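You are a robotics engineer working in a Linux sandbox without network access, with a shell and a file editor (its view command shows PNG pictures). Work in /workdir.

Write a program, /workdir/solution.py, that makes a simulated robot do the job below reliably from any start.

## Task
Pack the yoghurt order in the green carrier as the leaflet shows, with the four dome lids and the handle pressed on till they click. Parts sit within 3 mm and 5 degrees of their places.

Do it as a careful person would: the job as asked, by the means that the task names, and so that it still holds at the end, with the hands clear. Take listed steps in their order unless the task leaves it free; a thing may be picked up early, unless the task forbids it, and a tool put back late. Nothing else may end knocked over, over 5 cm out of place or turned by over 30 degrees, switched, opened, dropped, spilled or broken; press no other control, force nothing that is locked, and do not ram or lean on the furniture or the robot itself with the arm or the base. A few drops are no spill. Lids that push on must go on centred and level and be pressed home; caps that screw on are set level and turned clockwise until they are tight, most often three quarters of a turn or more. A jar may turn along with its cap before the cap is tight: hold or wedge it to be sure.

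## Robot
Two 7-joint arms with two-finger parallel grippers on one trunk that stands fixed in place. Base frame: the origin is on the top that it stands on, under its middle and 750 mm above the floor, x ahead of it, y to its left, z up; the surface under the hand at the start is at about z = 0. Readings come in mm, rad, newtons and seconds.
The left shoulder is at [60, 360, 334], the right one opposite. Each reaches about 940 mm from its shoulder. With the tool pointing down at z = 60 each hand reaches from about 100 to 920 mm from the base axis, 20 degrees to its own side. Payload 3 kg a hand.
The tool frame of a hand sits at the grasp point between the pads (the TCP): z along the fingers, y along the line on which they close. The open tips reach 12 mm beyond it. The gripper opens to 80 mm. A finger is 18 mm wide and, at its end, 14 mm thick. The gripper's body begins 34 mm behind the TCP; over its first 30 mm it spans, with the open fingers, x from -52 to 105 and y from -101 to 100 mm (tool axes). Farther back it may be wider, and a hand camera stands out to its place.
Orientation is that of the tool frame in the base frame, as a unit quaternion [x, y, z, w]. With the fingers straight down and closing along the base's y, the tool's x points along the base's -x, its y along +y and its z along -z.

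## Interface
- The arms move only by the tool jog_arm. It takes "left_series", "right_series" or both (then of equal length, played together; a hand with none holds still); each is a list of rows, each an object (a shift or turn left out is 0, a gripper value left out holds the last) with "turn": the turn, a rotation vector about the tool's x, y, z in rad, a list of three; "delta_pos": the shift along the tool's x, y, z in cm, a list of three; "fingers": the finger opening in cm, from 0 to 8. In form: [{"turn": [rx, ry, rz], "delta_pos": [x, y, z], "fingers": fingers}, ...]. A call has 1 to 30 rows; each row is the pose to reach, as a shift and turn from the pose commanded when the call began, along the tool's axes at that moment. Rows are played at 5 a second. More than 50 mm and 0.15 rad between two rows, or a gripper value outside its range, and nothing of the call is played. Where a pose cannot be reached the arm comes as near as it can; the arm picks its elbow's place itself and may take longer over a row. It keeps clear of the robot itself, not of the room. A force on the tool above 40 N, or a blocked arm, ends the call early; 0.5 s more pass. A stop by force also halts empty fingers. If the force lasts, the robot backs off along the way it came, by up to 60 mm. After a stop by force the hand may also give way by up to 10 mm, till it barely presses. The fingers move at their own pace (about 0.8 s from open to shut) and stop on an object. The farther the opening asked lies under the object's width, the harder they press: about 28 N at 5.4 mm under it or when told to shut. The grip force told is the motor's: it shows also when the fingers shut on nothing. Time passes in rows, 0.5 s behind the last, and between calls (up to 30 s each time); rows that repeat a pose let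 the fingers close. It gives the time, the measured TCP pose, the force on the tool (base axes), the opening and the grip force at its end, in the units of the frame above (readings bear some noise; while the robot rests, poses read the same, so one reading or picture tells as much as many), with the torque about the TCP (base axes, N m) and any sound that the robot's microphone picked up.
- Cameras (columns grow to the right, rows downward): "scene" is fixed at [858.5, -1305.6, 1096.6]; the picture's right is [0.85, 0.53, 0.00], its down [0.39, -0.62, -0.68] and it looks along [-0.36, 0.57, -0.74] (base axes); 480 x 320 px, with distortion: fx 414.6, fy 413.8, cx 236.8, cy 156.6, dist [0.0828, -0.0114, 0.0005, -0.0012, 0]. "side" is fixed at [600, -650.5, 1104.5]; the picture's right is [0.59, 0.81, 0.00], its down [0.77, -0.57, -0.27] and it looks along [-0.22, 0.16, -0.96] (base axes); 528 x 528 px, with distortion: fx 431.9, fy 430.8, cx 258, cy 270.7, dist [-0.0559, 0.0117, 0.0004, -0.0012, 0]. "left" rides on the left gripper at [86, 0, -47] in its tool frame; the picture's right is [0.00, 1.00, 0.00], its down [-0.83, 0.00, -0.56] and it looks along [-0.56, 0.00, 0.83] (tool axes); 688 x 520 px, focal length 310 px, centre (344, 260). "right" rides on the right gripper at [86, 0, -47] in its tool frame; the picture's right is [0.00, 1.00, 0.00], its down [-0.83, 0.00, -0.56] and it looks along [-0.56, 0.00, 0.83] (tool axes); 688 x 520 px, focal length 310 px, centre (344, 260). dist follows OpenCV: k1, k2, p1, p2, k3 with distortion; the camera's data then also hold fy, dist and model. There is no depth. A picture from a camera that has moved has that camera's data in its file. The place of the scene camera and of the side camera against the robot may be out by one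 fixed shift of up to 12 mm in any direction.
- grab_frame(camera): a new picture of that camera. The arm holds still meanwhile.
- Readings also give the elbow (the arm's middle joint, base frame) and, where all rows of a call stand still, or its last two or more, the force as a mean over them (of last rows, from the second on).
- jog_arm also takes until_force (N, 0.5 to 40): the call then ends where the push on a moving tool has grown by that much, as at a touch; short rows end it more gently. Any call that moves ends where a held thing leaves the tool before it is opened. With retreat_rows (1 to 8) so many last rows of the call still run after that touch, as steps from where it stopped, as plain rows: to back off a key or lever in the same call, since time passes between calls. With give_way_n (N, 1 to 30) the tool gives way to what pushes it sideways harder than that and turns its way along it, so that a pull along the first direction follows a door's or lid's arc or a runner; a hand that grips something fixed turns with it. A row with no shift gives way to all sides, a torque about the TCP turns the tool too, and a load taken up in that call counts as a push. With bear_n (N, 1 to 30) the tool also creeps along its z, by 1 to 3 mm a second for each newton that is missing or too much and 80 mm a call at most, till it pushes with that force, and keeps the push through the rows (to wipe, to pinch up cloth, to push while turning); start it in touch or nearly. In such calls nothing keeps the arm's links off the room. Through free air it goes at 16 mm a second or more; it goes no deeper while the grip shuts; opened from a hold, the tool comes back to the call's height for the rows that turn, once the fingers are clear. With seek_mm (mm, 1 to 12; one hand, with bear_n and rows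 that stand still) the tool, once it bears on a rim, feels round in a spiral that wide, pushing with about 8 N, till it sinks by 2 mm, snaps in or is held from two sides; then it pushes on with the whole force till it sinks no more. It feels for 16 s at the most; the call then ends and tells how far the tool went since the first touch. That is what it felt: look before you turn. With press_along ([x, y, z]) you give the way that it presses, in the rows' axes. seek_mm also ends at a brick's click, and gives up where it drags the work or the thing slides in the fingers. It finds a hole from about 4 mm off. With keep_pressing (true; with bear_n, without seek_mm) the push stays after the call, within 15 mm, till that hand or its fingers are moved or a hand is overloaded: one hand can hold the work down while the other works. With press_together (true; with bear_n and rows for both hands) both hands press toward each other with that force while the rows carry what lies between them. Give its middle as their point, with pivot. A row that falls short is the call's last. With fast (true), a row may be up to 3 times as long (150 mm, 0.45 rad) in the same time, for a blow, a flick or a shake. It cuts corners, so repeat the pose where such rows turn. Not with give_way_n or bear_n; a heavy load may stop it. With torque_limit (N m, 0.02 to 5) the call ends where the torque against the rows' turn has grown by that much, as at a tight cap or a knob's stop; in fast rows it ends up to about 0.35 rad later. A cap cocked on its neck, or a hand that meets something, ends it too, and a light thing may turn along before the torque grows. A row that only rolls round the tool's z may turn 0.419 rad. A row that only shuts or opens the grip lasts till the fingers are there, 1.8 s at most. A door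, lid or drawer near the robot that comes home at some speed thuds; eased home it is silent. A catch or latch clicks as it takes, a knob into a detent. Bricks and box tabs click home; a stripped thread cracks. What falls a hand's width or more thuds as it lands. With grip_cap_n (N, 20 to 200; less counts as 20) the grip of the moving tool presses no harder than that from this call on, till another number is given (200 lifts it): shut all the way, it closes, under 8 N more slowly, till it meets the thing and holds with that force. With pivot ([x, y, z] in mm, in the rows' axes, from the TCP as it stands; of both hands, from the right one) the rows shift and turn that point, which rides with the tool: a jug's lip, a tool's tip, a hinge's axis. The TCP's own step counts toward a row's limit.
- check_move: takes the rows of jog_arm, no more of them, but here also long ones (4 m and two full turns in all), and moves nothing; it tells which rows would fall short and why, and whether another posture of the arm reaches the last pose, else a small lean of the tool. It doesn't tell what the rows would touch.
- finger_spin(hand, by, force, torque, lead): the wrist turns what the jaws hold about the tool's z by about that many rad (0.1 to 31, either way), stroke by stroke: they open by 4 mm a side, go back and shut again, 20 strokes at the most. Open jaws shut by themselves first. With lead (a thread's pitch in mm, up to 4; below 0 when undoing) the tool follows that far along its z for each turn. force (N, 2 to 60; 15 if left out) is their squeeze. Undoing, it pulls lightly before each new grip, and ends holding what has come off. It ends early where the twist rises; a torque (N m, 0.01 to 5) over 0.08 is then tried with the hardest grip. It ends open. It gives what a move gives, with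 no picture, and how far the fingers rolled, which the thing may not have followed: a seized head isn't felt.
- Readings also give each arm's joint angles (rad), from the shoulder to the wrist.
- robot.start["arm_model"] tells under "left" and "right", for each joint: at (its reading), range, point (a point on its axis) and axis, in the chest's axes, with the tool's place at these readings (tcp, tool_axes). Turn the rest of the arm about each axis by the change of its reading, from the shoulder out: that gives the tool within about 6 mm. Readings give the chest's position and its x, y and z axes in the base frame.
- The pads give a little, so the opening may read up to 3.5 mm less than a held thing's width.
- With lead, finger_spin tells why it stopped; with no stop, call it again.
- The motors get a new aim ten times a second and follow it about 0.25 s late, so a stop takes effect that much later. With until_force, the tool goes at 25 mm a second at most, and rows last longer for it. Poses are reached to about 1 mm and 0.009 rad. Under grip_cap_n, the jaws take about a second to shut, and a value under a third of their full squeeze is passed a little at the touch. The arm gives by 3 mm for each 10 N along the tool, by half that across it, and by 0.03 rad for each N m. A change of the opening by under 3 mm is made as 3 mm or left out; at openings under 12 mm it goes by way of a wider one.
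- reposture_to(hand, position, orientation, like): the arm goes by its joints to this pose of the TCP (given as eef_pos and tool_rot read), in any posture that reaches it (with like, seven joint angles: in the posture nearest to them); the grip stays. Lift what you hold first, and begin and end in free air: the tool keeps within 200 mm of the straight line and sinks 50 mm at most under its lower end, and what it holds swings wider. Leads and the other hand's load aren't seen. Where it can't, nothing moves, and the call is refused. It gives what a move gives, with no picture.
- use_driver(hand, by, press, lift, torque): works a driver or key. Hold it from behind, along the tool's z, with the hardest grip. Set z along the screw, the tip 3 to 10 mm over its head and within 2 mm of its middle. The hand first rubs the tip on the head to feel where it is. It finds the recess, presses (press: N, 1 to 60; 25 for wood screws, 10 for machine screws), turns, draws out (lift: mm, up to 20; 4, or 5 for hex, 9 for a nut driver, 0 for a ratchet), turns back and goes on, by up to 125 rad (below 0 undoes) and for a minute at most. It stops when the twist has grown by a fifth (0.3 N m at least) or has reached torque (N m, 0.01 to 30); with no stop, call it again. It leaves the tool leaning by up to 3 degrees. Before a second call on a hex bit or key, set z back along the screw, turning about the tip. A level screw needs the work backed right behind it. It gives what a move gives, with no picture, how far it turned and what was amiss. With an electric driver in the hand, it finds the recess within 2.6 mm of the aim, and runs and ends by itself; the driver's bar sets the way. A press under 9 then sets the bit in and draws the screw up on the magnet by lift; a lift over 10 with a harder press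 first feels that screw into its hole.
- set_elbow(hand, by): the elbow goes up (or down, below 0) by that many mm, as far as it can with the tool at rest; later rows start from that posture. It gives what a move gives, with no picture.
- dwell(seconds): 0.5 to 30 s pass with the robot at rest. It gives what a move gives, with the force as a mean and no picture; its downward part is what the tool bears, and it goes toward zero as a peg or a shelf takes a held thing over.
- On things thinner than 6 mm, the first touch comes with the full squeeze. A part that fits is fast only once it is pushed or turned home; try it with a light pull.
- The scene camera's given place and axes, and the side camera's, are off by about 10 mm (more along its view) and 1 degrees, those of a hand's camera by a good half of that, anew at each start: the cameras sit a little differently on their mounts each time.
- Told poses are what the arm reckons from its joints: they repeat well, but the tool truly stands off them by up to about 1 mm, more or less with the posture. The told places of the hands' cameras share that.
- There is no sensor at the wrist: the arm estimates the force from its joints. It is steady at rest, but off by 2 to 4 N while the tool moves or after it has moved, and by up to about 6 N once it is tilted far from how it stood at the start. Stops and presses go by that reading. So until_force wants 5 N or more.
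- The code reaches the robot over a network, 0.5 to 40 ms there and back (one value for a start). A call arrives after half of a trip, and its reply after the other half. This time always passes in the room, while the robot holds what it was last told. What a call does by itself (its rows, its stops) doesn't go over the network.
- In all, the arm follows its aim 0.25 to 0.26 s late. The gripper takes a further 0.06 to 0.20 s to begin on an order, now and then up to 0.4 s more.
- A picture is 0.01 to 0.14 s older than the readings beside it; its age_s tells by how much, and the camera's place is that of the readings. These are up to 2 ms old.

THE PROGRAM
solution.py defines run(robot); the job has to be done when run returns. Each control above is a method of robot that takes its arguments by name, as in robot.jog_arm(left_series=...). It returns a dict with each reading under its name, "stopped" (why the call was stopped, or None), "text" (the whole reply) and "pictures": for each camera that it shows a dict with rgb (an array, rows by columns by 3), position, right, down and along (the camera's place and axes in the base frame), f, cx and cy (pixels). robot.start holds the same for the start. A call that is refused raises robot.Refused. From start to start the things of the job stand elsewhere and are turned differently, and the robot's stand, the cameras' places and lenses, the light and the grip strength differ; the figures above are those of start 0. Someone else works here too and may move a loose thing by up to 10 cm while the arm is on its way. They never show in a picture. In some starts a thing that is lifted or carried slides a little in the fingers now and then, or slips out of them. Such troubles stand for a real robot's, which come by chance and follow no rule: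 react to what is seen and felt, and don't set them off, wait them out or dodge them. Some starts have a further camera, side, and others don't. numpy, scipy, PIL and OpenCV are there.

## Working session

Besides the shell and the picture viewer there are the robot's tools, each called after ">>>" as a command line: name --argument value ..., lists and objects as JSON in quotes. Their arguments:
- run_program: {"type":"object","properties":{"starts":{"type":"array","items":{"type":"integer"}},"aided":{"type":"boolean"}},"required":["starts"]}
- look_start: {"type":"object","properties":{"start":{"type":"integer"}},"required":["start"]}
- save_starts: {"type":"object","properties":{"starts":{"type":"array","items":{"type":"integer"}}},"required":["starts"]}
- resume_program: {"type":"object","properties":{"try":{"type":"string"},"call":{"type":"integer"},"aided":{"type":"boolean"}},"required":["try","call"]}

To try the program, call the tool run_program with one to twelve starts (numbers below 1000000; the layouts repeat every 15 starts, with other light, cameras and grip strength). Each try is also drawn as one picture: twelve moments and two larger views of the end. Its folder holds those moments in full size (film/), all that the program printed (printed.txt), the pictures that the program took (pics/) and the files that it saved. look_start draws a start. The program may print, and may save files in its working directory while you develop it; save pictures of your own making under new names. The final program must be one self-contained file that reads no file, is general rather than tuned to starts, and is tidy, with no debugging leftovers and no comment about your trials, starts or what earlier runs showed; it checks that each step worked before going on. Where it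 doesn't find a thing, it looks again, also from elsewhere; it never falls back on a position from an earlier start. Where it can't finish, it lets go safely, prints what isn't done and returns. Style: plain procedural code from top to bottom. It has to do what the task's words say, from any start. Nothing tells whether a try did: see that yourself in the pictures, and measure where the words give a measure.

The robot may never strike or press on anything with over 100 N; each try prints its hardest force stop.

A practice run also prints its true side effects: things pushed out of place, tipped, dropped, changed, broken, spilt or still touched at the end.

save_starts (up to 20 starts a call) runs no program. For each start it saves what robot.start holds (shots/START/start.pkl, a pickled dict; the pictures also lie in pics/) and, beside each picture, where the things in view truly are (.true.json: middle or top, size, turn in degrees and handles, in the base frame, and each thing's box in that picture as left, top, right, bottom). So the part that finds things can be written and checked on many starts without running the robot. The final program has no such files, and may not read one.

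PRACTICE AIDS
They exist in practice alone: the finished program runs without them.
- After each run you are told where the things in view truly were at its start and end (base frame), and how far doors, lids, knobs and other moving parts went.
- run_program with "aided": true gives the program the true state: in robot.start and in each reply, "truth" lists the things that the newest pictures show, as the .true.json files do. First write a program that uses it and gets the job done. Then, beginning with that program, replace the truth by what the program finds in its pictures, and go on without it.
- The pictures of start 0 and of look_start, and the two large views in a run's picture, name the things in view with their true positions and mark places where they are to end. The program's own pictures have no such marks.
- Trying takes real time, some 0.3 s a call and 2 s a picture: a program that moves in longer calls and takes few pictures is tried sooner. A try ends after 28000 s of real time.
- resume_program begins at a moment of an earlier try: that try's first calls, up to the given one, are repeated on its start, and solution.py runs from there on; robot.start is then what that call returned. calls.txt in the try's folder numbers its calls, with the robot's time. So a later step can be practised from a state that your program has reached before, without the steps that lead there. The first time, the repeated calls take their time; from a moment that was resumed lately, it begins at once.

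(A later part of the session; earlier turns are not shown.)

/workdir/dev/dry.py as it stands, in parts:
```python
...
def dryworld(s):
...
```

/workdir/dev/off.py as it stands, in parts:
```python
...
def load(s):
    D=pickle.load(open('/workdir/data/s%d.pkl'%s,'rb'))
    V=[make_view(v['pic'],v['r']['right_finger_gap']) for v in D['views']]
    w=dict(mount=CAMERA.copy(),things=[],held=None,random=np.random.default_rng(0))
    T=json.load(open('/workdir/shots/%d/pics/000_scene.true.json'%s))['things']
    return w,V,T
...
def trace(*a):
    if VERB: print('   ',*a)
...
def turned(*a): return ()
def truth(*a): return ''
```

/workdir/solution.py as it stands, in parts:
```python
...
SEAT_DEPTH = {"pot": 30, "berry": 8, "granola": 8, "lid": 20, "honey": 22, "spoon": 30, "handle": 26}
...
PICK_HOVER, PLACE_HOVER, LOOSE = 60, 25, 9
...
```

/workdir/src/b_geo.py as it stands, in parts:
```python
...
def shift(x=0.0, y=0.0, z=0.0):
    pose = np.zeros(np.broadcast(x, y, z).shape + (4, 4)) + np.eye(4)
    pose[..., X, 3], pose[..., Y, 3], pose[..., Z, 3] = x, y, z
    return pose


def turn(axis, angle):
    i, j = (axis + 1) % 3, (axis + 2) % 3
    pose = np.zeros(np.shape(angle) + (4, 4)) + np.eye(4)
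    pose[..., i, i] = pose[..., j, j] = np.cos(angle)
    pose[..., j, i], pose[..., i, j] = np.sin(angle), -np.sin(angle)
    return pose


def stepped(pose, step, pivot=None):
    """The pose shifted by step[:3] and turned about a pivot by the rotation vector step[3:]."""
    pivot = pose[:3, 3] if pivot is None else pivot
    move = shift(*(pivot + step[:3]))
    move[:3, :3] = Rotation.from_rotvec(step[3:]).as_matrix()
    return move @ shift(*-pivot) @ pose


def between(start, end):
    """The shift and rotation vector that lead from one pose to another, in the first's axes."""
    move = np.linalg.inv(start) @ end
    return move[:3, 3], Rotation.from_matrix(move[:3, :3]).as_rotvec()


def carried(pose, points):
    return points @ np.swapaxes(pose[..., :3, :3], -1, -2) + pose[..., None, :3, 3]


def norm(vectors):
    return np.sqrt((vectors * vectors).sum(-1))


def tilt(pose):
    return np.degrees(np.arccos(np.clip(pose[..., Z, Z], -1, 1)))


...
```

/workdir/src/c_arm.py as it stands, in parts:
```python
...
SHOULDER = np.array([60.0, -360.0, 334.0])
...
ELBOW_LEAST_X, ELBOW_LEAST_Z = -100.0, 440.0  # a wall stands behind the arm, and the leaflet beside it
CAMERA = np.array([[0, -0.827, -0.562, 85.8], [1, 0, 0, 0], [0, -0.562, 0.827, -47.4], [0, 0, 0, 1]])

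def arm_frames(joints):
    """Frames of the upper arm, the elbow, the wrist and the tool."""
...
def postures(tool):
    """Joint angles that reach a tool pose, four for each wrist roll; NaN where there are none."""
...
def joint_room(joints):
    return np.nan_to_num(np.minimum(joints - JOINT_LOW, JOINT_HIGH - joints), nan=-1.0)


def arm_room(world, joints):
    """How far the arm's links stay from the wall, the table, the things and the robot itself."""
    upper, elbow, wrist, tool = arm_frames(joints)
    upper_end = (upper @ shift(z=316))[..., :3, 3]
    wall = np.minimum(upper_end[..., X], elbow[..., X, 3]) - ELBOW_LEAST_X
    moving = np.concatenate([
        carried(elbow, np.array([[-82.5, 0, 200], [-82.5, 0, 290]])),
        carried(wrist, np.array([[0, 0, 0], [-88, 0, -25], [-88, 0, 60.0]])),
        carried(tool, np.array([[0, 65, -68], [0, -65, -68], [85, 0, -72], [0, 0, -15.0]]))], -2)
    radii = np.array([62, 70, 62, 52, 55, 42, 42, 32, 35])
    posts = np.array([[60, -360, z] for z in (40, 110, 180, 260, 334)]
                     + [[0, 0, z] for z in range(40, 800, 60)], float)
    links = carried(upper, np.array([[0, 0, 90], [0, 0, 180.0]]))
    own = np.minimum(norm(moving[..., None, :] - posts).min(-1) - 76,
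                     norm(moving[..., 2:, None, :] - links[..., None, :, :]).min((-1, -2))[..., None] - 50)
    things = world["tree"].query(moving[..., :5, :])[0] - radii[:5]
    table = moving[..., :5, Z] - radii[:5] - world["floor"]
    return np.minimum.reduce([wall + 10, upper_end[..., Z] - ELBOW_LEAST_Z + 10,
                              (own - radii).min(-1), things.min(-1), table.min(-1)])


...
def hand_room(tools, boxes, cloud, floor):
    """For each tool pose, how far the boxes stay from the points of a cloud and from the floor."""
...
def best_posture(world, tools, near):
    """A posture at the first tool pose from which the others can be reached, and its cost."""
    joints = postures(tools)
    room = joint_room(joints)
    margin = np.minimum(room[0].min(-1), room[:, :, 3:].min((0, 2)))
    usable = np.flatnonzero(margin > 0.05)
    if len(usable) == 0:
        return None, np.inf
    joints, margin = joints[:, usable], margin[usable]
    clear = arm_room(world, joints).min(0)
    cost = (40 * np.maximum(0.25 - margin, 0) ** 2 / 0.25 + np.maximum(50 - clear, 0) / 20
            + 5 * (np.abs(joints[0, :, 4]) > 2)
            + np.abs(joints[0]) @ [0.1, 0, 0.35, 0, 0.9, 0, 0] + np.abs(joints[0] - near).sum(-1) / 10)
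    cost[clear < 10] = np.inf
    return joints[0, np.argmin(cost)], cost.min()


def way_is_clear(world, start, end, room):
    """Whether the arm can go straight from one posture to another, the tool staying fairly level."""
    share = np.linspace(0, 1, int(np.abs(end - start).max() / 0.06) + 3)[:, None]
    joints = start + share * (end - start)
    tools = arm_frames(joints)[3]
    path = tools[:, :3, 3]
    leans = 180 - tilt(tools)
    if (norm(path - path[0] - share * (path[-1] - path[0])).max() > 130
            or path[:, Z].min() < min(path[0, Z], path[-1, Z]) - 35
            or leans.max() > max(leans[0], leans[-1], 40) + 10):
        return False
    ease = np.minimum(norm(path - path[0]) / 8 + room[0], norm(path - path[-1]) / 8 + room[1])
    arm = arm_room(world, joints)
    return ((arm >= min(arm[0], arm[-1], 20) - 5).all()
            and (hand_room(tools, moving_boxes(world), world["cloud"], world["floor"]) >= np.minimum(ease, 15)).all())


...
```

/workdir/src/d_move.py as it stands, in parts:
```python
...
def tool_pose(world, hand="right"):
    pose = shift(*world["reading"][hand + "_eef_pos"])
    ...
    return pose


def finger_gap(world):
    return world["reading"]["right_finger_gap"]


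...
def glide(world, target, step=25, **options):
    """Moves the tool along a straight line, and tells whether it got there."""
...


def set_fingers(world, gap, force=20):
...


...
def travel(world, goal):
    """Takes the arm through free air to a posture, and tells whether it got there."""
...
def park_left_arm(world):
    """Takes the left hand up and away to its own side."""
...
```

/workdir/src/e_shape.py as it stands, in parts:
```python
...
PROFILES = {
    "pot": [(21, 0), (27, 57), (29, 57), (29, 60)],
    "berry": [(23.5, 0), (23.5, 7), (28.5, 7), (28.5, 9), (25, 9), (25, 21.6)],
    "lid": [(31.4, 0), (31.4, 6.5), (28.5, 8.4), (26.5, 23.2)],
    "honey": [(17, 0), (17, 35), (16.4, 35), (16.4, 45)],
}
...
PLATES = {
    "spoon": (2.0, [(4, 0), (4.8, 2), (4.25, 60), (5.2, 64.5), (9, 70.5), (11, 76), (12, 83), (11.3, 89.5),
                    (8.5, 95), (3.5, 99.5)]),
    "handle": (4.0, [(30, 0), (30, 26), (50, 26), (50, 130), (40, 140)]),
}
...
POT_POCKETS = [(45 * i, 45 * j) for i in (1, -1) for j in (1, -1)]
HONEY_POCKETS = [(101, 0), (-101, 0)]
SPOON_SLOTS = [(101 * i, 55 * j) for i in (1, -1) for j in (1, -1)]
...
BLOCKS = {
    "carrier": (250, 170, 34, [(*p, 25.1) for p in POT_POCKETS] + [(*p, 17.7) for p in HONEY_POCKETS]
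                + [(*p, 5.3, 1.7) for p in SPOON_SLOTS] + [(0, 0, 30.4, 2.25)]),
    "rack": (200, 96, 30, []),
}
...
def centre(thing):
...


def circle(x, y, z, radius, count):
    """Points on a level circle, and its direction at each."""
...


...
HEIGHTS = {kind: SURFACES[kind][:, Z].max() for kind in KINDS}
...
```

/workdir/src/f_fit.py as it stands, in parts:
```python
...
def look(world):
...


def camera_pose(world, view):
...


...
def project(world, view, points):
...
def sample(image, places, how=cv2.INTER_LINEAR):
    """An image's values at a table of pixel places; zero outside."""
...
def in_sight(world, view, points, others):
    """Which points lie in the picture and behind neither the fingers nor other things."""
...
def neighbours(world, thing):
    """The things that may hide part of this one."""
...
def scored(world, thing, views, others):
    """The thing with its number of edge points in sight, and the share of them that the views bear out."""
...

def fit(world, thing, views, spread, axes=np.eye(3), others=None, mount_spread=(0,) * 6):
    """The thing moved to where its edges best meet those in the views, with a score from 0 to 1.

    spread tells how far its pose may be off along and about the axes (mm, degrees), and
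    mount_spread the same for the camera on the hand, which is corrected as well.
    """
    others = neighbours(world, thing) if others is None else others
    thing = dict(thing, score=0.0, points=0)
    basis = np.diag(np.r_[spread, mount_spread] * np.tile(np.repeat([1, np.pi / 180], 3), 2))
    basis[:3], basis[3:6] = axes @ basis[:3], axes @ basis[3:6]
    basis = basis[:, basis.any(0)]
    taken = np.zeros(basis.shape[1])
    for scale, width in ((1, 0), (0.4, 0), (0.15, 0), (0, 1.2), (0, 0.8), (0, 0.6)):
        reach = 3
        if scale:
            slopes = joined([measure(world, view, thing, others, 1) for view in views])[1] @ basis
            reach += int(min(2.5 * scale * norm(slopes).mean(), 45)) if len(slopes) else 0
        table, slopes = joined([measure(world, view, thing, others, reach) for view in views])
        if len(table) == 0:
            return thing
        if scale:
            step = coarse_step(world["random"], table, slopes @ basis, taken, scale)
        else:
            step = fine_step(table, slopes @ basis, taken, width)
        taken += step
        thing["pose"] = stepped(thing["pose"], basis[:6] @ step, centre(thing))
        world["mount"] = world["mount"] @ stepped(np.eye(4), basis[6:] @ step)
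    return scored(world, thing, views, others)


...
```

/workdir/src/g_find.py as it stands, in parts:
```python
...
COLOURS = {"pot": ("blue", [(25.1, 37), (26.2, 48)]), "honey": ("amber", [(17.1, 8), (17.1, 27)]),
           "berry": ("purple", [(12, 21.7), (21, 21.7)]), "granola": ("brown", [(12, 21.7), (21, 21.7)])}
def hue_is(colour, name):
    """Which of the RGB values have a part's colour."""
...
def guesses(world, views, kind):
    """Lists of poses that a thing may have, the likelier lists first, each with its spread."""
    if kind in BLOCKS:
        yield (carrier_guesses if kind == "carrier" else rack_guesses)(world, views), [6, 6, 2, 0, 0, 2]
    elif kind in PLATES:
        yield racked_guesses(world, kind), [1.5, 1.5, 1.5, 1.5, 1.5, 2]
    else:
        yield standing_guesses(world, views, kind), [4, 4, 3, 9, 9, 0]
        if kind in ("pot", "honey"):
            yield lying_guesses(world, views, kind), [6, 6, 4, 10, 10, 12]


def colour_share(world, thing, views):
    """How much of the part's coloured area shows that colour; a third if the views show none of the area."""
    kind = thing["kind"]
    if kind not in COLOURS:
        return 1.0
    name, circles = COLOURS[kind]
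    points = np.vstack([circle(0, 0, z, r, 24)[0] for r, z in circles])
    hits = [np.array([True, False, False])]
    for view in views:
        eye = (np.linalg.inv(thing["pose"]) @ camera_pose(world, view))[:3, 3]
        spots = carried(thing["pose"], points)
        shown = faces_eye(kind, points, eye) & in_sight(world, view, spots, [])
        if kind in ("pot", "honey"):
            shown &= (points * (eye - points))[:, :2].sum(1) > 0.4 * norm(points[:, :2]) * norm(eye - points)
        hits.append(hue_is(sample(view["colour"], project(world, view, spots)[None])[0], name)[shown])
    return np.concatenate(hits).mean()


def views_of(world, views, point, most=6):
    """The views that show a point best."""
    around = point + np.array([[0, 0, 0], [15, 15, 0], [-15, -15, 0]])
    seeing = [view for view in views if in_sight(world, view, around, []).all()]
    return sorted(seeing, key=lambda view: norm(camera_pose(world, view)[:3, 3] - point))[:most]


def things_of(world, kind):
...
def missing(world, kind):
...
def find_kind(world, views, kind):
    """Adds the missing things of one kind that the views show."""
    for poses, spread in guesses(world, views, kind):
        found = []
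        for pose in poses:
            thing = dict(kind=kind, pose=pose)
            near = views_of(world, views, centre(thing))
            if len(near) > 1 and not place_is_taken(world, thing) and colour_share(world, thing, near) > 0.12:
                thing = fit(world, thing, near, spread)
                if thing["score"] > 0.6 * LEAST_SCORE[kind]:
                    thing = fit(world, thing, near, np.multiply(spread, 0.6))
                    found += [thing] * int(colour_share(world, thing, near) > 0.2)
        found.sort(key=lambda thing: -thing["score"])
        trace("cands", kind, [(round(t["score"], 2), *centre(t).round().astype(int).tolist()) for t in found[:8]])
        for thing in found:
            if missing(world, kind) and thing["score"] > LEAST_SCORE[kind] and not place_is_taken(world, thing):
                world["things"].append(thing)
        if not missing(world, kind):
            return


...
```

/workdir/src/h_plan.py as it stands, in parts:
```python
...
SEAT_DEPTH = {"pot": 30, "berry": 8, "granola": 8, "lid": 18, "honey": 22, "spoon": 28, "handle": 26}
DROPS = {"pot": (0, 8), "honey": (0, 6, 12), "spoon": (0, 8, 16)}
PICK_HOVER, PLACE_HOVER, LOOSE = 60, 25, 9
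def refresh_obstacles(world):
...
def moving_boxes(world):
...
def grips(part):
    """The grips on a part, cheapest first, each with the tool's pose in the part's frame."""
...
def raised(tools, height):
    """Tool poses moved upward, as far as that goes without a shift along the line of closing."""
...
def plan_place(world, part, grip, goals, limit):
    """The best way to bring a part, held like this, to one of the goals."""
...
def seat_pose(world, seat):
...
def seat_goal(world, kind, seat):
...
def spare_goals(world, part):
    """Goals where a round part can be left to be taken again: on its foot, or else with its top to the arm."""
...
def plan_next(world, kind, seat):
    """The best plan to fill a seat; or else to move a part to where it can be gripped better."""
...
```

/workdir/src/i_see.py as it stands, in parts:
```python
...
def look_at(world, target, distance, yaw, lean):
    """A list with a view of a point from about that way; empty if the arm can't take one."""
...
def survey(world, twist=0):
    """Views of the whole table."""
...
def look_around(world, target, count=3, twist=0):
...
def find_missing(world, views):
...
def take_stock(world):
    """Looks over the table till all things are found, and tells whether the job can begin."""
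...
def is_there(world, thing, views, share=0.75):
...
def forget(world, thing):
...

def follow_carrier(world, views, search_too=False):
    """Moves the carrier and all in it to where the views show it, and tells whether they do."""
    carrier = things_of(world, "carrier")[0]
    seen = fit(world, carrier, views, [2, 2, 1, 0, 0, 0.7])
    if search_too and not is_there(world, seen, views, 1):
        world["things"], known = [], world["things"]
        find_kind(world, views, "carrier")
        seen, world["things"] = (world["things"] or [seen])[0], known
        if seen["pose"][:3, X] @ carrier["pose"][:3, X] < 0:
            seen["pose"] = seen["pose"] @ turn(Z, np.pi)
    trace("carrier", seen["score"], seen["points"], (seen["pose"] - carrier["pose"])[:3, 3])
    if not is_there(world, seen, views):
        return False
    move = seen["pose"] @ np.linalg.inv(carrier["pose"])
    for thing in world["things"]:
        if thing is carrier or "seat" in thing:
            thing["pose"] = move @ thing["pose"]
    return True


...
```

```bash
cd /workdir; cat > src/j_do.py <<'E'
# ---------------------------------------------------------------- taking and placing a part

TOUCH = 8
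PRESS = {"lid": 22, "handle": 32}
LID_GAP = 56  # a lid goes oval in a firm grip
NUDGES = (0, 0, 2.5, -2.5, 5, -5)


def holds(world):
    if world["held"] is None or world["reading"]["right_finger_force"] < 1.5:
        return False
    width = world["grip"]["width"]
    return max(width - 7, 0.25 * width) < finger_gap(world) < width + 6


def let_go(world, gap, height):
    set_fingers(world, gap)
    world["held"] = None
    glide(world, raised(world["aim"], height), 15, until_force=20)
    refresh_obstacles(world)


def see_held(world, view):
    """Measures how the part sits in the fingers."""
    part, bare = world["held"], [dict(view, held=[])]
    part["pose"] = view["tool"] @ world["in_hand"]
    before = scored(world, part, bare, [])
    seen = fit(world, part, bare, [2, 0.4, 2, 0.7, 3, 0.7], view["tool"][:3, :3], [])
    trace("held", before["score"], seen["score"], seen["points"], *turned(np.linalg.inv(view["tool"]) @ seen["pose"], world["in_hand"], part), finger_gap(world), world["reading"]["right_finger_force"], truth(world, seen))
    if seen["points"] > 20 and seen["score"] > max(0.3, before["score"] + 0.12 * (part["kind"] in PLATES)):
        part["pose"], world["in_hand"] = seen["pose"], np.linalg.inv(view["tool"]) @ seen["pose"]


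def pick(world, plan):
    """Takes a part and lifts it, and tells whether it is in the hand."""
    part, grip = plan["part"], plan["grip"]
    part["pose"] = plan["tool"] @ np.linalg.inv(grip["pose"])
    set_fingers(world, grip["opening"])
    if not travel(world, plan["joints"]):
        return False
    for height in (32, 0):
        view = look(world)
        if part.get("racked"):
            follow(world, "rack", [view])
        seen = fit(world, part, [view], small_spread(part))
        trace("see", seen["score"], seen["points"], centre(seen) - centre(part), tilt(seen["pose"]), truth(world, seen))
        if not is_there(world, seen, [view], 0.6):
            let_go(world, grip["opening"], 5 if height else PICK_HOVER - 32)
            return False
        part.update(seen)
        if not glide(world, raised(part["pose"] @ grip["pose"], height), 8, until_force=TOUCH + 2):
            let_go(world, grip["opening"], 40)
            return False
    set_fingers(world, LID_GAP if part["kind"] == "lid" else 0)
    world.update(held=part, grip=grip, in_hand=np.linalg.inv(world["aim"]) @ part["pose"])
    trace("gripped", finger_gap(world), world["reading"]["right_finger_force"])
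    if not holds(world):
        let_go(world, grip["opening"], PICK_HOVER)
        return False
    part["racked"] = False
    refresh_obstacles(world)
    glide(world, raised(world["aim"], PICK_HOVER), 12)
    trace("lifted", finger_gap(world), world["reading"]["right_finger_force"])
    if holds(world):
        see_held(world, look(world))
    return holds(world)


def bring(world, goals):
    """Carries the held part till it hovers over a goal, and gives the plan for setting it there."""
    for attempt in range(4):
        plan = plan_place(world, world["held"], dict(world["grip"], pose=np.linalg.inv(world["in_hand"])), goals, 40)
        trace("bring", plan and (round(plan["cost"], 1), plan["drop"], plan["joints"]))
        if plan and travel(world, plan["joints"]) and holds(world):
            return plan
        if plan is None or not holds(world):
            break
        world["doubt"] += 2
    return None


def aim_at_seat(world, seat, view):
    """Where the view puts a seat: in the carrier, or on what is packed below it."""
    pose = seat_pose(world, seat)
    below = [thing for thing in world["things"] if "seat" in thing and thing["seat"][:2] == seat[:2]]
    if below:
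        top = max(below, key=lambda thing: thing["seat"][Z])
        seen = fit(world, top, [view], [1, 1, 0.5, 0, 0, 0])
        trace("below", seen["score"], seen["points"], centre(seen) - centre(top), (top["pose"] - pose)[:2, 3])
        if seen["score"] > 0.3 and seen["points"] > 25:
            top["pose"] = seen["pose"]
        pose[:2, 3] = top["pose"][:2, 3]
    return pose


def line_up(world, plan, height):
    """Looks at the held part and its seat, and moves it to a height over the seat.

    Gives the tool's pose for the part to be home; None if the part or the carrier is gone.
    """
    view = look(world)
    if not holds(world):
        return None
    see_held(world, view)
    if not follow(world, "carrier", [view]):
        return None
    stance = np.linalg.inv(plan["goal"]["poses"][0]) @ plan["pose"]
    target = aim_at_seat(world, plan["goal"]["seat"], view) @ stance @ np.linalg.inv(world["in_hand"])
    glide(world, shift(z=height) @ target, 8, until_force=TOUCH + 2)
    return target


def insert(world, plan):
    """Puts the held part into its seat, and tells whether it went home."""
    kind = world["held"]["kind"]
    entry = SEAT_DEPTH[kind] - plan["drop"] + 6
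    if line_up(world, plan, entry) is None:
        return False
    for nudge in NUDGES if kind in PLATES else (0, 0, 0):
        target = line_up(world, plan, entry)
        if target is None:
            return False
        if nudge:
            target = shift(*nudge * np.cross(target[:3, Y], [0, 0, 1])) @ target
            glide(world, shift(z=entry) @ target, 8)
        clicks = world["clicks"]
        glide(world, shift(z=3 * (kind in PRESS)) @ target, 2.5, until_force=TOUCH)
        short = tool_pose(world)[Z, 3] - target[Z, 3]
        trace("inserted", short, world["reading"]["right_contact_force"], finger_gap(world))
        if kind in PRESS and short < 12 and world["clicks"] == clicks:
            glide(world, shift(z=-PRESS[kind] / 2) @ target, 1, until_force=PRESS[kind])
            trace("pressed", tool_pose(world)[Z, 3] - target[Z, 3], world["reading"]["right_contact_force"], finger_gap(world))
        if world["clicks"] > clicks or (kind not in PRESS and short < 3.5):
            world["held"]["pose"] = shift(z=-plan["drop"]) @ target @ world["in_hand"]
            return True
        glide(world, shift(z=entry + 4) @ target, 6)
    return False


def sits_in(world, part, seat):
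    off = between(seat_pose(world, seat), part["pose"])[0]
    return norm(off[:2]) < 3 and abs(off[Z]) < 3 and tilt(part["pose"]) < 5


def confirm(world, part, seat):
    """Looks whether a part that was let go sits in its seat, and if so counts it as packed."""
    for second_look in (False, True):
        views = look_around(world, centre(part), 3) if second_look else [look(world)]
        if views and follow(world, "carrier", views):
            seen = fit(world, part, views, small_spread(part))
            trace("confirm", seen["score"], seen["points"], between(seat_pose(world, seat), seen["pose"])[0], tilt(seen["pose"]), truth(world, seen))
            if is_there(world, seen, views) and sits_in(world, seen, seat):
                part["seat"], part["pose"][:2, 3] = seat, seen["pose"][:2, 3]
                return True
    return False


def set_aside(world, goals):
    """Leaves the held part on the mat, and tells whether that was done."""
    part = world["held"]
    plan = bring(world, goals)
    if plan is None:
        return False
    see_held(world, look(world))
    target = plan["pose"] @ np.linalg.inv(world["in_hand"])
    glide(world, shift(z=8) @ target, 8, until_force=TOUCH + 2)
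    glide(world, shift(z=-1) @ target, 1.5, until_force=TOUCH - 2)
    part["pose"] = tool_pose(world) @ world["in_hand"]
    trace("set aside", centre(part), tilt(part["pose"]))
    let_go(world, world["grip"]["opening"], PICK_HOVER)
    return True


def seat_held(world, seat):
    """Puts the held part into a seat and lets go, and tells whether it did."""
    kind = world["held"]["kind"]
    for attempt in range(3):
        place = bring(world, [seat_goal(world, kind, seat)])
        if place and insert(world, place):
            let_go(world, world["grip"]["width"] + LOOSE, place["hover"])
            return True
        if not place or not holds(world):
            break
        glide(world, shift(z=PLACE_HOVER) @ world["aim"], 8)
        look_again(world, seat_pose(world, seat)[:3, 3], "carrier")
    return False


def transfer(world, kind, seat):
    """One try at filling a seat. A part that can't go there at once is moved to a better place."""
    plan = plan_next(world, kind, seat)
    if plan is None:
        trace("no plan", kind)
        parts = [thing for thing in things_of(world, kind) if "seat" not in thing]
        return look_again(world, centre(parts[0]) if parts else seat_pose(world, seat)[:3, 3], kind)
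    part = plan["part"]
    trace("PLAN", kind, seat, centre(part), tilt(part["pose"]), "cost", plan["cost"], "lean", np.degrees(np.arctan2(plan["grip"]["pose"][Z, X], -plan["grip"]["pose"][Z, Z])), "w", plan["grip"]["width"], "drop", plan["place"]["drop"], "seat" in plan["place"]["goal"])
    if pick(world, plan):
        if "seat" in plan["place"]["goal"] and seat_held(world, seat) and confirm(world, part, seat):
            return
        if holds(world) and kind in PROFILES:
            set_aside(world, spare_goals(world, part))
    if world["held"]:
        trace("LOST", finger_gap(world), world["reading"]["right_finger_force"], tool_pose(world)[:3, 3])
        part["pose"] = tool_pose(world) @ world["in_hand"]
        let_go(world, world["grip"]["opening"], 20)
        forget(world, part)
    look_again(world, centre(part), kind)


E
cat > src/k_job.py <<'E'
# ---------------------------------------------------------------- the job

# The leaflet's steps: each part's kind and its seat in the carrier's frame.
STEPS = [
    [("pot", (x, y, 4)) for x, y in POT_POCKETS],
    [("berry" if x * y > 0 else "granola", (x, y, 56.3)) for x, y in POT_POCKETS],
    [("lid", (x, y, 60.5)) for x, y in POT_POCKETS],
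    [("honey", (x, y, 12.5)) for x, y in HONEY_POCKETS],
    [("spoon", (x, y, 6)) for x, y in SPOON_SLOTS],
    [("handle", (0, 0, 8))],
]


def open_seats(world, step):
    filled = [thing["seat"] for thing in world["things"] if "seat" in thing]
    return [(kind, seat) for kind, seat in step if seat not in filled]


def pack(world):
    """Goes through the leaflet's steps. Seats near the arm's foot are hardest, so they come first."""
    for step in STEPS:
        for kind, seat in sorted(step, key=lambda item: norm(seat_pose(world, item[1])[:2, 3] - SHOULDER[:2])):
            for attempt in range(7):
                if open_seats(world, [(kind, seat)]) and world["vain_searches"] < 3:
                    world["doubt"] = attempt / 2
                    transfer(world, kind, seat)
        if open_seats(world, step):
            return


def run(robot):
    world = dict(robot=robot, reading=robot.start, clicks=0, doubt=0, vain_searches=0, floor=160, things=[], held=None,
                 random=np.random.default_rng(0))
    world["aim"] = tool_pose(world)
    refresh_obstacles(world)
    glide(world, shift(z=max(330 - world["aim"][Z, 3], 0)) @ world["aim"])
    if park_left_arm(world) and take_stock(world):
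        pack(world)
        look_at(world, centre(things_of(world, "carrier")[0]), 380, 0, 34)
    left = [kind for step in STEPS for kind, _ in open_seats(world, step)]
    print("Not packed: " + ", ".join(left) if left else "The order is packed.")
E
python3 - <<'E'
def sub(p,old,new):
    s=open(p).read();assert s.count(old)==1,(p,old,s.count(old));open(p,'w').write(s.replace(old,new))
def cut(p,a,b,new):
    s=open(p).read();i=s.index(a);j=s.index(b,i) if b else len(s);open(p,'w').write(s[:i]+new+s[j:])
p='/workdir/src/i_see.py'
cut(p,'def follow_carrier',None,'''def follow(world, kind, views, search_too=False):
    """Moves the carrier or the rack, with all in it, to where the views show it, and tells whether they do."""
    for block in things_of(world, kind):
        seen = fit(world, block, views, small_spread(block))
        if search_too and not is_there(world, seen, views, 1):
            anew = dict(world, things=[])
            find_kind(anew, views, kind)
            seen = (anew["things"] or [seen])[0]
            if seen["pose"][:3, X] @ block["pose"][:3, X] < 0:
                seen["pose"] = seen["pose"] @ turn(Z, np.pi)
        trace(kind, seen["score"], seen["points"], (seen["pose"] - block["pose"])[:3, 3])
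        if is_there(world, seen, views):
            move = seen["pose"] @ np.linalg.inv(block["pose"])
            for thing in world["things"]:
                if thing is block or thing.get("seat" if kind == "carrier" else "racked"):
                    thing["pose"] = move @ thing["pose"]
            return True
    return False


def update_things(world, views):
    """Checks the loose things that the views show, and finds those that are gone or missing."""
    for thing in world["things"]:
        near = views_of(world, views, centre(thing))
        if len(near) < 2 or thing["kind"] == "leaflet" or "seat" in thing or thing is world["held"]:
            continue
        if thing["kind"] in BLOCKS:
            follow(world, thing["kind"], near, True)
            continue
        seen = fit(world, thing, near, small_spread(thing))
        if is_there(world, seen, near, 0.9):
            thing.update(seen)
        elif seen["points"] > 30:
            trace("gone", thing["kind"], centre(thing), seen["score"])
            forget(world, thing)
    find_missing(world, views)


def look_again(world, place, kind):
    """Looks round a place, and then over the whole table, till no thing of the kind is missing."""
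    twist = world["random"].uniform(-25, 25)
    views = look_around(world, [*place[:2], 30], 3, twist)
    update_things(world, views)
    if missing(world, kind):
        update_things(world, views + survey(world, twist))
        world["vain_searches"] += missing(world, kind) > 0


def small_spread(thing):
    if thing["kind"] in BLOCKS:
        return [2, 2, 1, 0, 0, 0.7]
    if thing["kind"] in PLATES:
        return [0.7] * 6 if thing.get("racked") else [2, 2, 2, 2, 2, 2]
    return [2.5, 2.5, 1.8, 3, 3, 0]


''')
p='/workdir/src/f_fit.py'
sub(p,"axes=np.eye(3), others","axes=None, others")
sub(p,"    thing = dict(thing, score=0.0, points=0)\n","    axes = thing[\"pose\"][:3, :3] if axes is None else axes\n    thing = dict(thing, score=0.0, points=0)\n")
sub(p,"along and about the axes (mm, degrees), and\n    mount_spread","along and about the axes, its own if none are given\n    (mm, degrees), and mount_spread")
p='/workdir/src/g_find.py'
sub(p,"[6, 6, 4, 10, 10, 12]","[5, 5, 6, 11, 11, 0]")
sub(p,'''def views_of(''','''def cap_end_first(world, jar, views):
    """A honey jar with its frame the right way up: the gold cap is less red than the honey."""
    redness = []
    for level in (5, 40):
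        colours = shown_colours(world, jar, views, [(17, level)]) + 8
        redness.append(np.log(colours[:, 0] / colours[:, 1]).mean() if len(colours) else np.nan)
    trace("redness", np.array(redness) * 100)
    if redness[1] > redness[0] + 0.04:
        flipped = dict(jar, pose=jar["pose"] @ shift(z=HEIGHTS["honey"]) @ turn(Y, np.pi))
        return fit(world, flipped, views, small_spread(jar))
    return jar


def views_of(''')
cut(p,'def colour_share','def cap_end_first','''def shown_colours(world, thing, views, circles):
    """The colours that the views show on some circles of a round part, where these face the camera."""
    points = np.vstack([circle(0, 0, z, r, 24)[0] for r, z in circles])
    normals = np.where(points[:, 2:] > HEIGHTS[thing["kind"]], [0, 0, 1], points * [1, 1, 0] / norm(points[:, :2])[:, None])
    spots, colours = carried(thing["pose"], points), []
    for view in views:
        rays = (np.linalg.inv(thing["pose"]) @ camera_pose(world, view))[:3, 3] - points
        shown = ((normals * rays).sum(1) > 0.4 * norm(rays)) & in_sight(world, view, spots, neighbours(world, thing))
        colours.append(sample(view["colour"], project(world, view, spots)[None])[0][shown])
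    return np.vstack(colours)


def colour_share(world, thing, views):
    """How much of the part's coloured area shows that colour; a third if the views show none of the area."""
    if thing["kind"] not in COLOURS:
        return 1.0
    name, circles = COLOURS[thing["kind"]]
    hits = hue_is(shown_colours(world, thing, views, circles), name)
    return (hits.sum() + 1) / (len(hits) + 3)


''')
sub(p,'''                    found += [thing] * int(colour_share(world, thing, near) > 0.2)
        found.sort(key=lambda thing: -thing["score"])
''','''                    found += [thing] * int(colour_share(world, thing, near) > 0.2)
        found.sort(key=lambda thing: -thing["score"])
''')
sub(p,'''                world["things"].append(thing)
        if not missing''','''                near = views_of(world, views, centre(thing))
                world["things"].append(cap_end_first(world, thing, near) if kind == "honey" else thing)
        if not missing''')
sub(p,"            thing = dict(kind=kind, pose=pose)\n","            thing = dict(kind=kind, pose=pose, racked=kind in PLATES)\n")
E
cat > dev/t22.py <<'E'
exec(open('dev/dry.py').read().split("if __name__")[0])
for s in (0,2,3,6,10):
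    w=dryworld(s);c=things_of(w,'carrier')[0]
    for t in w['things']:
        if t['kind'] in ('pot','berry','granola','lid'):
            st=[s for k,s in open_seats(w,sum(STEPS,[])) if k==t['kind']][0];t.update(seat=st,pose=c['pose']@shift(*st))
    refresh_obstacles(w);h=things_of(w,'honey')[0];h['pose']=shift(*h['pose'][:3,3])
    seat=min([s for k,s in STEPS[3]],key=lambda s:norm(seat_pose(w,s)[:2,3]-SHOULDER[:2]));print(s,seat_pose(w,seat)[:3,3],norm(seat_pose(w,seat)[:2,3]-SHOULDER[:2]))
    for g in grips(h):
        p=plan_place(w,h,g,[seat_goal(w,'honey',seat)],40)
        if p and p['cost']<14:
            T=p['pose']@g['pose'];print('   l%.0f z%.0f c%.1f d%d'%(np.degrees(np.arctan2(g['pose'][Z,X],-g['pose'][Z,Z])),g['pose'][Z,3],p['cost'],p['drop']),p['joints'],'toolx',T[:3,X])
E
python3 dev/t22.py
```

```text
0 [ 262.22 -452.12   20.08] 222.21348495363523
   l-0 z38 c10.1 d0 [ 0.79  0.18 -1.38  2.77 -2.65 -0.38 -1.05] toolx [ 1.   -0.01 -0.  ]
   l10 z39 c9.5 d0 [-0.54 -0.06 -0.19  2.88 -2.63 -0.21 -1.22] toolx [ 0.98 -0.01  0.17]
   l-10 z39 c10.7 d0 [-0.58 -0.06 -0.16  2.88 -2.62 -0.21  1.91] toolx [-0.98  0.01 -0.17]
   l20 z40 c12.0 d12 [-1.44 -1.07  1.55  2.96  1.1   1.22 -1.09] toolx [-0.94  0.    0.34]
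   l-20 z40 c13.7 d0 [ 0.59 -0.34 -1.12  2.93  2.68 -0.13 -3.5 ] toolx [-0.91 -0.24 -0.34]
   l-0 z45 c9.8 d0 [ 0.91  0.18 -1.5   2.77 -2.68 -0.4  -1.01] toolx [ 1.   -0.01 -0.  ]
   l10 z46 c9.4 d0 [-0.7  -0.09 -0.01  2.88 -2.66 -0.24 -1.18] toolx [ 0.98 -0.01  0.17]
   l-10 z46 c10.4 d0 [-0.59 -0.06 -0.18  2.87 -2.61 -0.28  1.61] toolx [-0.95 -0.25 -0.17]
   l20 z47 c9.8 d12 [-1.43 -1.09  1.52  2.97  1.08  1.25 -1.09] toolx [-0.94  0.    0.34]
   l-20 z47 c13.5 d0 [ 0.53 -0.37 -1.06  2.93  2.69 -0.16 -3.5 ] toolx [-0.91 -0.24 -0.34]
   l30 z48 c10.4 d12 [-1.53 -1.02  1.57  2.87  0.9   1.28 -1.01] toolx [-0.87  0.    0.5 ]
2 [ 268.08 -391.     19.99] 210.37846728974688
   l-0 z38 c10.1 d0 [ 1.21  0.18 -1.53  2.81 -2.63 -0.37 -0.46] toolx [ 0.94 -0.35 -0.  ]
   l10 z39 c11.2 d0 [ 0.15 -0.11 -0.04  2.92  2.69 -0.19  0.89] toolx [ 0.92 -0.34  0.17]
   l20 z40 c13.1 d12 [-1.28 -1.12  1.51  2.97  1.2   1.41 -0.67] toolx [-0.88  0.32  0.34]
   l-0 z45 c9.6 d0 [-1.8  -0.18  1.48  2.81 -2.66 -0.39 -0.42] toolx [ 0.94 -0.35 -0.  ]
   l10 z46 c11.3 d0 [ 0.24 -0.14 -0.14  2.92  2.69 -0.22  0.89] toolx [ 0.92 -0.34  0.17]
   l-10 z46 c13.0 d0 [-0.01 -0.11  0.16  2.91  2.69 -0.24 -1.94] toolx [-0.8   0.57 -0.17]
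   l20 z47 c10.8 d12 [-1.25 -1.03  1.44  2.98  1.12  1.33 -0.63] toolx [-0.88  0.32  0.34]
   l30 z48 c10.4 d12 [-1.43 -1.07  1.53  2.87  1.03  1.5  -0.67] toolx [-0.81  0.3   0.5 ]
3 [ 215.1  -480.93   20.11] 196.67411992748754
   l-0 z38 c10.4 d0 [ 0.95 -0.16 -1.44  2.85  2.66 -0.35  0.05] toolx [ 1.   -0.08 -0.  ]
   l10 z39 c12.5 d0 [ 0.28 -0.22 -0.89  2.93  2.75 -0.21 -0.16] toolx [ 0.98 -0.08  0.17]
   l-10 z39 c13.6 d0 [ 0.28 -0.22 -0.89  2.93  2.74 -0.21 -3.29] toolx [-0.98  0.08 -0.17]
   l-0 z45 c9.4 d0 [ 0.82 -0.18 -1.3   2.85  2.66 -0.38  0.05] toolx [ 1.   -0.08 -0.  ]
   l10 z46 c12.5 d0 [ 0.22 -0.25 -0.83  2.93  2.75 -0.24 -0.16] toolx [ 0.98 -0.08  0.17]
   l-10 z46 c13.6 d0 [ 0.22 -0.25 -0.83  2.93  2.74 -0.24 -3.29] toolx [-0.98  0.08 -0.17]
6 [ 346.85 -447.4    20.03] 299.86440417799855
   l-0 z38 c5.8 d0 [-1.47 -1.08  1.59  2.9   1.47  1.09 -1.13] toolx [-1.    0.07 -0.  ]
   l10 z39 c3.7 d0 [ 0.81  0.27 -1.41  2.77 -1.99 -0.39 -1.6 ] toolx [ 0.98 -0.07  0.17]
   l-10 z39 c4.0 d0 [ 0.82  0.28 -1.42  2.77 -1.98 -0.4   1.53] toolx [-0.98  0.07 -0.17]
   l20 z40 c5.2 d12 [-0.33 -0.06  0.07  2.81 -0.1   0.74 -0.12] toolx [-0.94  0.06  0.34]
   l-20 z40 c6.1 d0 [ 0.88 -0.16 -0.99  2.89  1.99 -0.03 -2.32] toolx [-0.92 -0.18 -0.34]
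   l-0 z45 c5.2 d0 [-1.44 -0.9   1.52  2.92  1.35  0.93 -1.09] toolx [-1.    0.07 -0.  ]
   l30 z41 c8.8 d0 [ 0.93 -0.38 -1.25  2.9   1.97  0.02  0.34] toolx [0.78 0.38 0.5 ]
   l10 z46 c3.8 d6 [-1.54 -0.97  1.55  2.82  1.17  1.1  -1.01] toolx [-0.98  0.07  0.17]
   l-30 z41 c8.7 d0 [ 0.94 -0.39 -1.27  2.9   1.99  0.01 -2.82] toolx [-0.78 -0.38 -0.5 ]
   l-10 z46 c4.0 d6 [ 0.94 -0.66 -1.46  2.85 -1.    0.89 -2.66] toolx [ 0.98 -0.07 -0.17]
   l40 z41 c10.5 d0 [ 0.79 -0.41 -1.27  2.94  2.    0.19  0.18] toolx [0.69 0.34 0.64]
   l20 z47 c2.8 d12 [-0.29 -0.09  0.02  2.81 -0.1   0.76 -0.12] toolx [-0.94  0.06  0.34]
   l-20 z47 c3.5 d12 [-0.13 -0.09 -0.14  2.81 -0.12  0.77 -3.25] toolx [ 0.94 -0.06 -0.34]
   l50 z41 c10.7 d0 [ 0.8  -0.64 -1.51  2.94  1.98  0.19 -0.08] toolx [0.58 0.28 0.77]
   l30 z48 c8.1 d0 [ 0.93 -0.46 -1.26  2.89  1.99 -0.06  0.3 ] toolx [0.78 0.38 0.5 ]
   l-30 z48 c8.3 d0 [ 0.93 -0.45 -1.26  2.9   1.98 -0.05 -2.82] toolx [-0.78 -0.38 -0.5 ]
   l60 z40 c14.0 d12 [ 0.78  0.31 -1.48  2.95  1.67  1.33  0.22] toolx [0.38 0.33 0.87]
   l40 z48 c10.4 d0 [ 0.77 -0.48 -1.25  2.94  1.99  0.13  0.18] toolx [0.69 0.34 0.64]
   l50 z48 c12.3 d0 [ 0.77 -0.69 -1.47  2.94  1.98  0.14 -0.08] toolx [0.58 0.28 0.77]
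   l60 z47 c13.1 d12 [ 0.9   0.49 -1.56  2.96  1.73  1.5   0.26] toolx [0.38 0.33 0.87]
10 [ 295.06 -442.52   20.08] 249.12580643688432
   l-0 z38 c10.6 d0 [ 0.63  0.21 -1.12  2.68 -2.65 -0.41 -0.75] toolx [ 0.98 -0.18 -0.  ]
   l10 z39 c7.3 d0 [-1.85 -0.2   1.14  2.95 -1.99 -0.29 -1.64] toolx [ 0.97 -0.17  0.17]
   l-10 z39 c7.2 d0 [ 1.14 -0.26 -1.16  2.95  2.   -0.29 -1.89] toolx [-0.97  0.17 -0.17]
   l20 z40 c8.0 d12 [-1.53 -1.07  1.57  2.86  1.11  1.29 -0.92] toolx [-0.92  0.17  0.34]
   l-20 z40 c10.1 d12 [ 0.85 -0.62 -1.4   2.9  -0.85  0.99 -2.66] toolx [ 0.92 -0.17 -0.34]
   l-0 z45 c10.3 d0 [ 0.71  0.2  -1.19  2.68 -2.69 -0.43 -0.71] toolx [ 0.98 -0.18 -0.  ]
   l10 z46 c7.1 d0 [ 1.13 -0.32 -1.16  2.94  2.   -0.35  1.23] toolx [ 0.97 -0.17  0.17]
   l-10 z46 c7.3 d0 [ 1.13 -0.33 -1.16  2.95  1.98 -0.36 -1.89] toolx [-0.97  0.17 -0.17]
   l20 z47 c5.6 d12 [-1.52 -1.09  1.54  2.86  1.09  1.31 -0.92] toolx [-0.92  0.17  0.34]
   l-20 z47 c7.2 d12 [ 0.79 -0.59 -1.32  2.91 -0.79  0.98 -2.7 ] toolx [ 0.92 -0.17 -0.34]
   l30 z48 c8.1 d12 [-0.44 -0.11  0.15  2.84 -0.06  0.93 -0.08] toolx [-0.85  0.15  0.5 ]
   l50 z48 c13.0 d12 [-2.07  0.62  0.58  2.92 -1.98 -0.43 -3.33] toolx [0.53 0.37 0.77]
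```

```bash
cd /workdir; cat > dev/t23.py <<'E'
exec(open('dev/off.py').read())
O=sum([pickle.load(open(f,'rb')) for f in glob.glob('runs/*/rep.pkl')],[])
def feats(q0,q1):
    sh=np.linspace(0,1,40)[:,None];J=q0+sh*(q1-q0)
    upper,elbow,wrist,tool=arm_frames(J)
    moving = np.concatenate([
        carried(elbow, np.array([[-82.5, 0, 200], [-82.5, 0, 290]])),
        carried(wrist, np.array([[0, 0, 0], [-88, 0, -25], [-88, 0, 60.0]])),
        carried(tool, np.array([[0, 65, -68], [0, -65, -68], [85, 0, -72], [0, 0, -15.0]]))], -2)
    radii = np.array([62, 70, 62, 52, 55, 42, 42, 32, 35])
    posts = np.array([[60, -360, z] for z in (40, 110, 180, 260, 334)], float)
    links = carried(upper, np.array([[0, 0, 90], [0, 0, 180.0]]))
    a=(norm(moving[..., None, :] - posts).min(-1) - 76-radii);b=norm(moving[..., None, :] - links[..., None, :, :]).min(-1)-50-radii
    p=tool[:,:3,3];dev=norm(p-p[0]-sh*(p[-1]-p[0])).max();sink=min(p[0,2],p[-1,2])-p[:,2].min()
    return np.r_[a.min(),a.min(0).argmin(),b[:,2:].min(),b[:,2:].min(0).argmin()+2,dev,sink,J[:,5].min(),joint_room(J).min()]
if __name__=='__main__':
  F=np.array([feats(o['q0'],o['like']) for o in O]);R=np.array(['refused' in o for o in O])
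  print(len(O),R.sum())
  for o,f in zip(O,F):
    if 'refused' in o: print(f,o['q0'],o['like'])
  print('ok');print(F[~R][np.argsort(F[~R,0])[:5]]);print(F[~R][np.argsort(F[~R,2])[:4]]);print(F[~R][np.argsort(F[~R,6])[:8]])
E
python3 dev/t23.py; grep -c . runs/007_start5/calls.txt; grep -i -m5 refus runs/007_start5/calls.txt
```

```text
130 4
[ 14.67   8.   111.49   8.    31.99   0.11   1.94   0.32] [ 1.39  0.75 -1.76  2.67  0.46  1.94 -0.83] [ 1.38 -0.43 -1.19  2.72 -0.13  2.1  -0.58]
[111.79   1.   188.8    2.    47.13   1.54   1.3    0.21] [-0.91  0.77  1.59  2.25 -0.3   1.49 -1.55] [-1.55  1.27  1.65  2.83 -1.41  1.3  -2.49]
[ 59.91   3.   109.51   3.    13.34   0.    -0.24   0.17] [-0.86 -0.6   0.72  2.83 -2.19 -0.11  0.46] [-1.24 -0.78  1.32  2.87 -2.67 -0.24  0.77]
[ 54.2    7.   124.     7.     9.32   0.     1.58   0.11] [ 1.41 -1.06 -0.91  2.65 -0.82  1.58  0.21] [ 1.88 -1.56 -1.26  2.93 -1.07  1.92  0.6 ]
ok
[[ 45.05   8.   158.94   5.    50.56  15.31   1.64   0.27]
 [ 56.35   5.   114.21   3.   126.18   0.    -0.39   0.17]
 [ 56.68   5.   114.48   3.   120.85   0.    -0.4    0.18]
 [ 62.7    6.   154.68   7.    30.63   3.63   0.99   0.15]
 [ 62.9    6.   157.02   7.    86.08   3.99   0.65   0.14]]
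[[ 68.52   5.   113.06   3.    45.73   0.    -0.43   0.15]
 [ 68.71   5.   113.66   3.    72.91   0.    -0.43   0.14]
 [ 56.35   5.   114.21   3.   126.18   0.    -0.39   0.17]
 [ 56.68   5.   114.48   3.   120.85   0.    -0.4    0.18]]
[[ 66.83   6.   131.21   3.     4.23   0.    -0.52   0.06]
 [ 86.63   6.   140.42   3.    64.59   3.35  -0.51   0.07]
 [ 85.93   3.   122.     3.    11.     0.    -0.5    0.07]
 [ 66.65   6.   121.39   3.     9.09   0.    -0.5    0.07]
 [ 87.71   5.   139.7    3.    91.03   0.    -0.46   0.11]
 [ 88.17   5.   139.98   3.    78.86   0.    -0.46   0.12]
 [143.73   6.   174.11   3.   124.27   0.    -0.45   0.12]
 [143.4    6.   173.84   3.   101.4    0.06  -0.45   0.13]]
1394
```

```bash
cd /workdir; python3 - <<'E'
def sub(p,old,new):
    s=open(p).read();assert s.count(old)==1,(p,old,s.count(old));open(p,'w').write(s.replace(old,new))
def cut(p,a,b,new):
    s=open(p).read();i=s.index(a);j=s.index(b,i) if b else len(s);open(p,'w').write(s[:i]+new+s[j:])
p='src/c_arm.py'
cut(p,'def way_is_clear',None,'''def way_is_clear(world, start, end):
    """Whether the arm can go straight from one posture to another, the tool staying fairly level."""
    share = np.linspace(0, 1, int(np.abs(end - start).max() / 0.06) + 3)[:, None]
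    joints = start + share * (end - start)
    tools = arm_frames(joints)[3]
    path = tools[:, :3, 3]
    leans = 180 - tilt(tools)
    if (norm(path - path[0] - share * (path[-1] - path[0])).max() > 130
            or path[:, Z].min() < min(path[0, Z], path[-1, Z]) - 35
            or leans.max() > max(leans[0], leans[-1], 40) + 10):
        return False
    arm = arm_room(world, joints)
    if arm.min() < min(arm[0], arm[-1], 20) - 5:
        return False
    hand = hand_room(tools, moving_boxes(world), world["cloud"], world["floor"])
    ease = np.minimum(norm(path - path[0]) / 8 + hand[0], norm(path - path[-1]) / 8 + hand[-1]) - 3
    return (hand >= np.minimum(ease, 15)).all()


def find_way(world, goal, straight):
    """Postures to pass through to the goal posture, or None; the straight way only if that is allowed.

    Ways are grown from both ends till two of them meet.
    """
    start = np.array(world["reading"]["right_joint angles"])
    if straight and way_is_clear(world, start, goal):
        return [goal]
    trees = [[start]], [[goal]]
    for attempt in range(500):
        ends = [tree[world["random"].integers(len(tree))][-1] for tree in trees]
        via = random_posture(world, *ends, min(0.4 + attempt / 60, 1.5))
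        if via is None:
            continue
        links = [next((way + [via] for way in sorted(tree, key=lambda way: norm(way[-1] - via) + len(way) / 3)[:3]
                       if way_is_clear(world, way[-1], via)), None) for tree in trees]
        if all(links):
            return links[0][1:] + links[1][-2::-1]
        for tree, link in zip(trees, links):
            tree += [link] if link else []
    return None


def random_posture(world, start, goal, spread):
    """A posture in free air somewhere above the way between two others, or None."""
    random = world["random"]
    middle = start + random.uniform(0, 1) * (goal - start)
    tool = arm_frames(middle)[3]
    tool[Z, 3] = np.clip(tool[Z, 3], arm_frames(np.array([start, goal]))[3][:, Z, 3].min(), 350)
    lift = [30, 0, 60, 0, 0, 0] + random.normal(0, [40, 40, 35, 0.12, 0.12, 0.25])
    tool = stepped(tool, spread * lift)
    joints = postures(tool)
    joints = joints[joint_room(joints).min(-1) > 0.06]
    joints = joints[arm_room(world, joints) > 20]
    if len(joints) == 0 or hand_room(tool, moving_boxes(world), world["cloud"], world["floor"]) < 20:
        return None
    return joints[np.argmin(norm(joints - middle))]


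''')
sub(p,'''    own = np.minimum(norm(moving[..., None, :] - posts).min(-1) - 76,
                     norm(moving[..., 2:, None, :] - links[..., None, :, :]).min((-1, -2))[..., None] - 50)
''','''    own = np.minimum(norm(moving[..., None, :] - posts).min(-1) - 76 - SELF_MARGIN,
                     norm(moving[..., 2:, None, :] - links[..., None, :, :]).min((-1, -2))[..., None] - 50 - SELF_MARGIN)
''')
sub(p,"CAMERA = ","SELF_MARGIN = 40  # the robot keeps this far from itself\nCAMERA = ")
sub(p,"+ 5 * (np.abs(joints[0, :, 4]) > 2)\n","+ 3 * (np.abs(joints[0, :, 4]) > 1.7)\n")
sub('src/h_plan.py','"honey": (0, 6, 12)','"honey": (0, 6, 12, 17)')
E
export OMP_NUM_THREADS=1 ST=03; (python3 dev/dry.py 0 1 2 3 4 5 6 7 > /tmp/d1.txt 2>&1 &  python3 dev/dry.py 8 9 10 11 12 13 14 > /tmp/d2.txt 2>&1; wait); cat /tmp/d1.txt /tmp/d2.txt
```

```text
0 c(363,-452,0)  pot: honey: [9 l-0 d0 2/6F] 42 s
1 c(360,-510,93)  pot: [9 l60 d8 2/3] honey: [7 l30 d0 3/4s] 41 s
2 c(362,-425,159)  pot: [26 l-100 d0 5s/4 ASIDE t84] [10 l50 d0 3F/4] honey: [9 l-0 d0 3/3F] 40 s
3 c(315,-488,175)  pot: honey: [11 l-0 d0 3/XF] NONE(r381,[(466, 22, 87)]) 49 s
4 c(323,-460,89)  pot: [20 l-85 d0 1/2 ASIDE t84] [19 l-85 d0 1/1 ASIDE t84] [19 l-85 d0 1/1 ASIDE t84] honey: [8 l40 d0 1/2] 60 s
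5 c(370,-499,90)  pot: honey: 34 s
6 c(447,-454,176)  pot: honey: [5 l20 d12 2/4] 29 s
7 c(359,-453,91)  pot: honey: [6 l30 d0 1/3s] [22 l-85 d0 2/1 ASIDE t90] [7 l60 d0 3/4] 39 s
8 c(308,-451,90)  pot: honey: [8 l40 d0 2/4s] 51 s
9 c(321,-449,90)  pot: [10 l-45 d0 1/1 ASIDE t0] honey: [8 l-30 d0 2/4s] 47 s
10 c(394,-460,169)  pot: honey: [21 l75 d0 3/2 ASIDE t90] [5 l70 d0 1/3 ASIDE t0] [8 l10 d0 1/4F] NONE(r449,[(415, 21, 87)]) 33 s
11 c(361,-483,89)  pot: [11 l-0 d0 1F/2] honey: [5 l10 d0 1/4s] 36 s
12 c(370,-509,90)  pot: [9 l60 d8 2/3] honey: [5 l10 d0 3/4s] 29 s
13 c(318,-455,90)  pot: honey: [8 l40 d0 2/4s] [9 l60 d12 3/6] 45 s
14 c(401,-441,110)  pot: honey: [6 l10 d0 2/3s] 43 s
```

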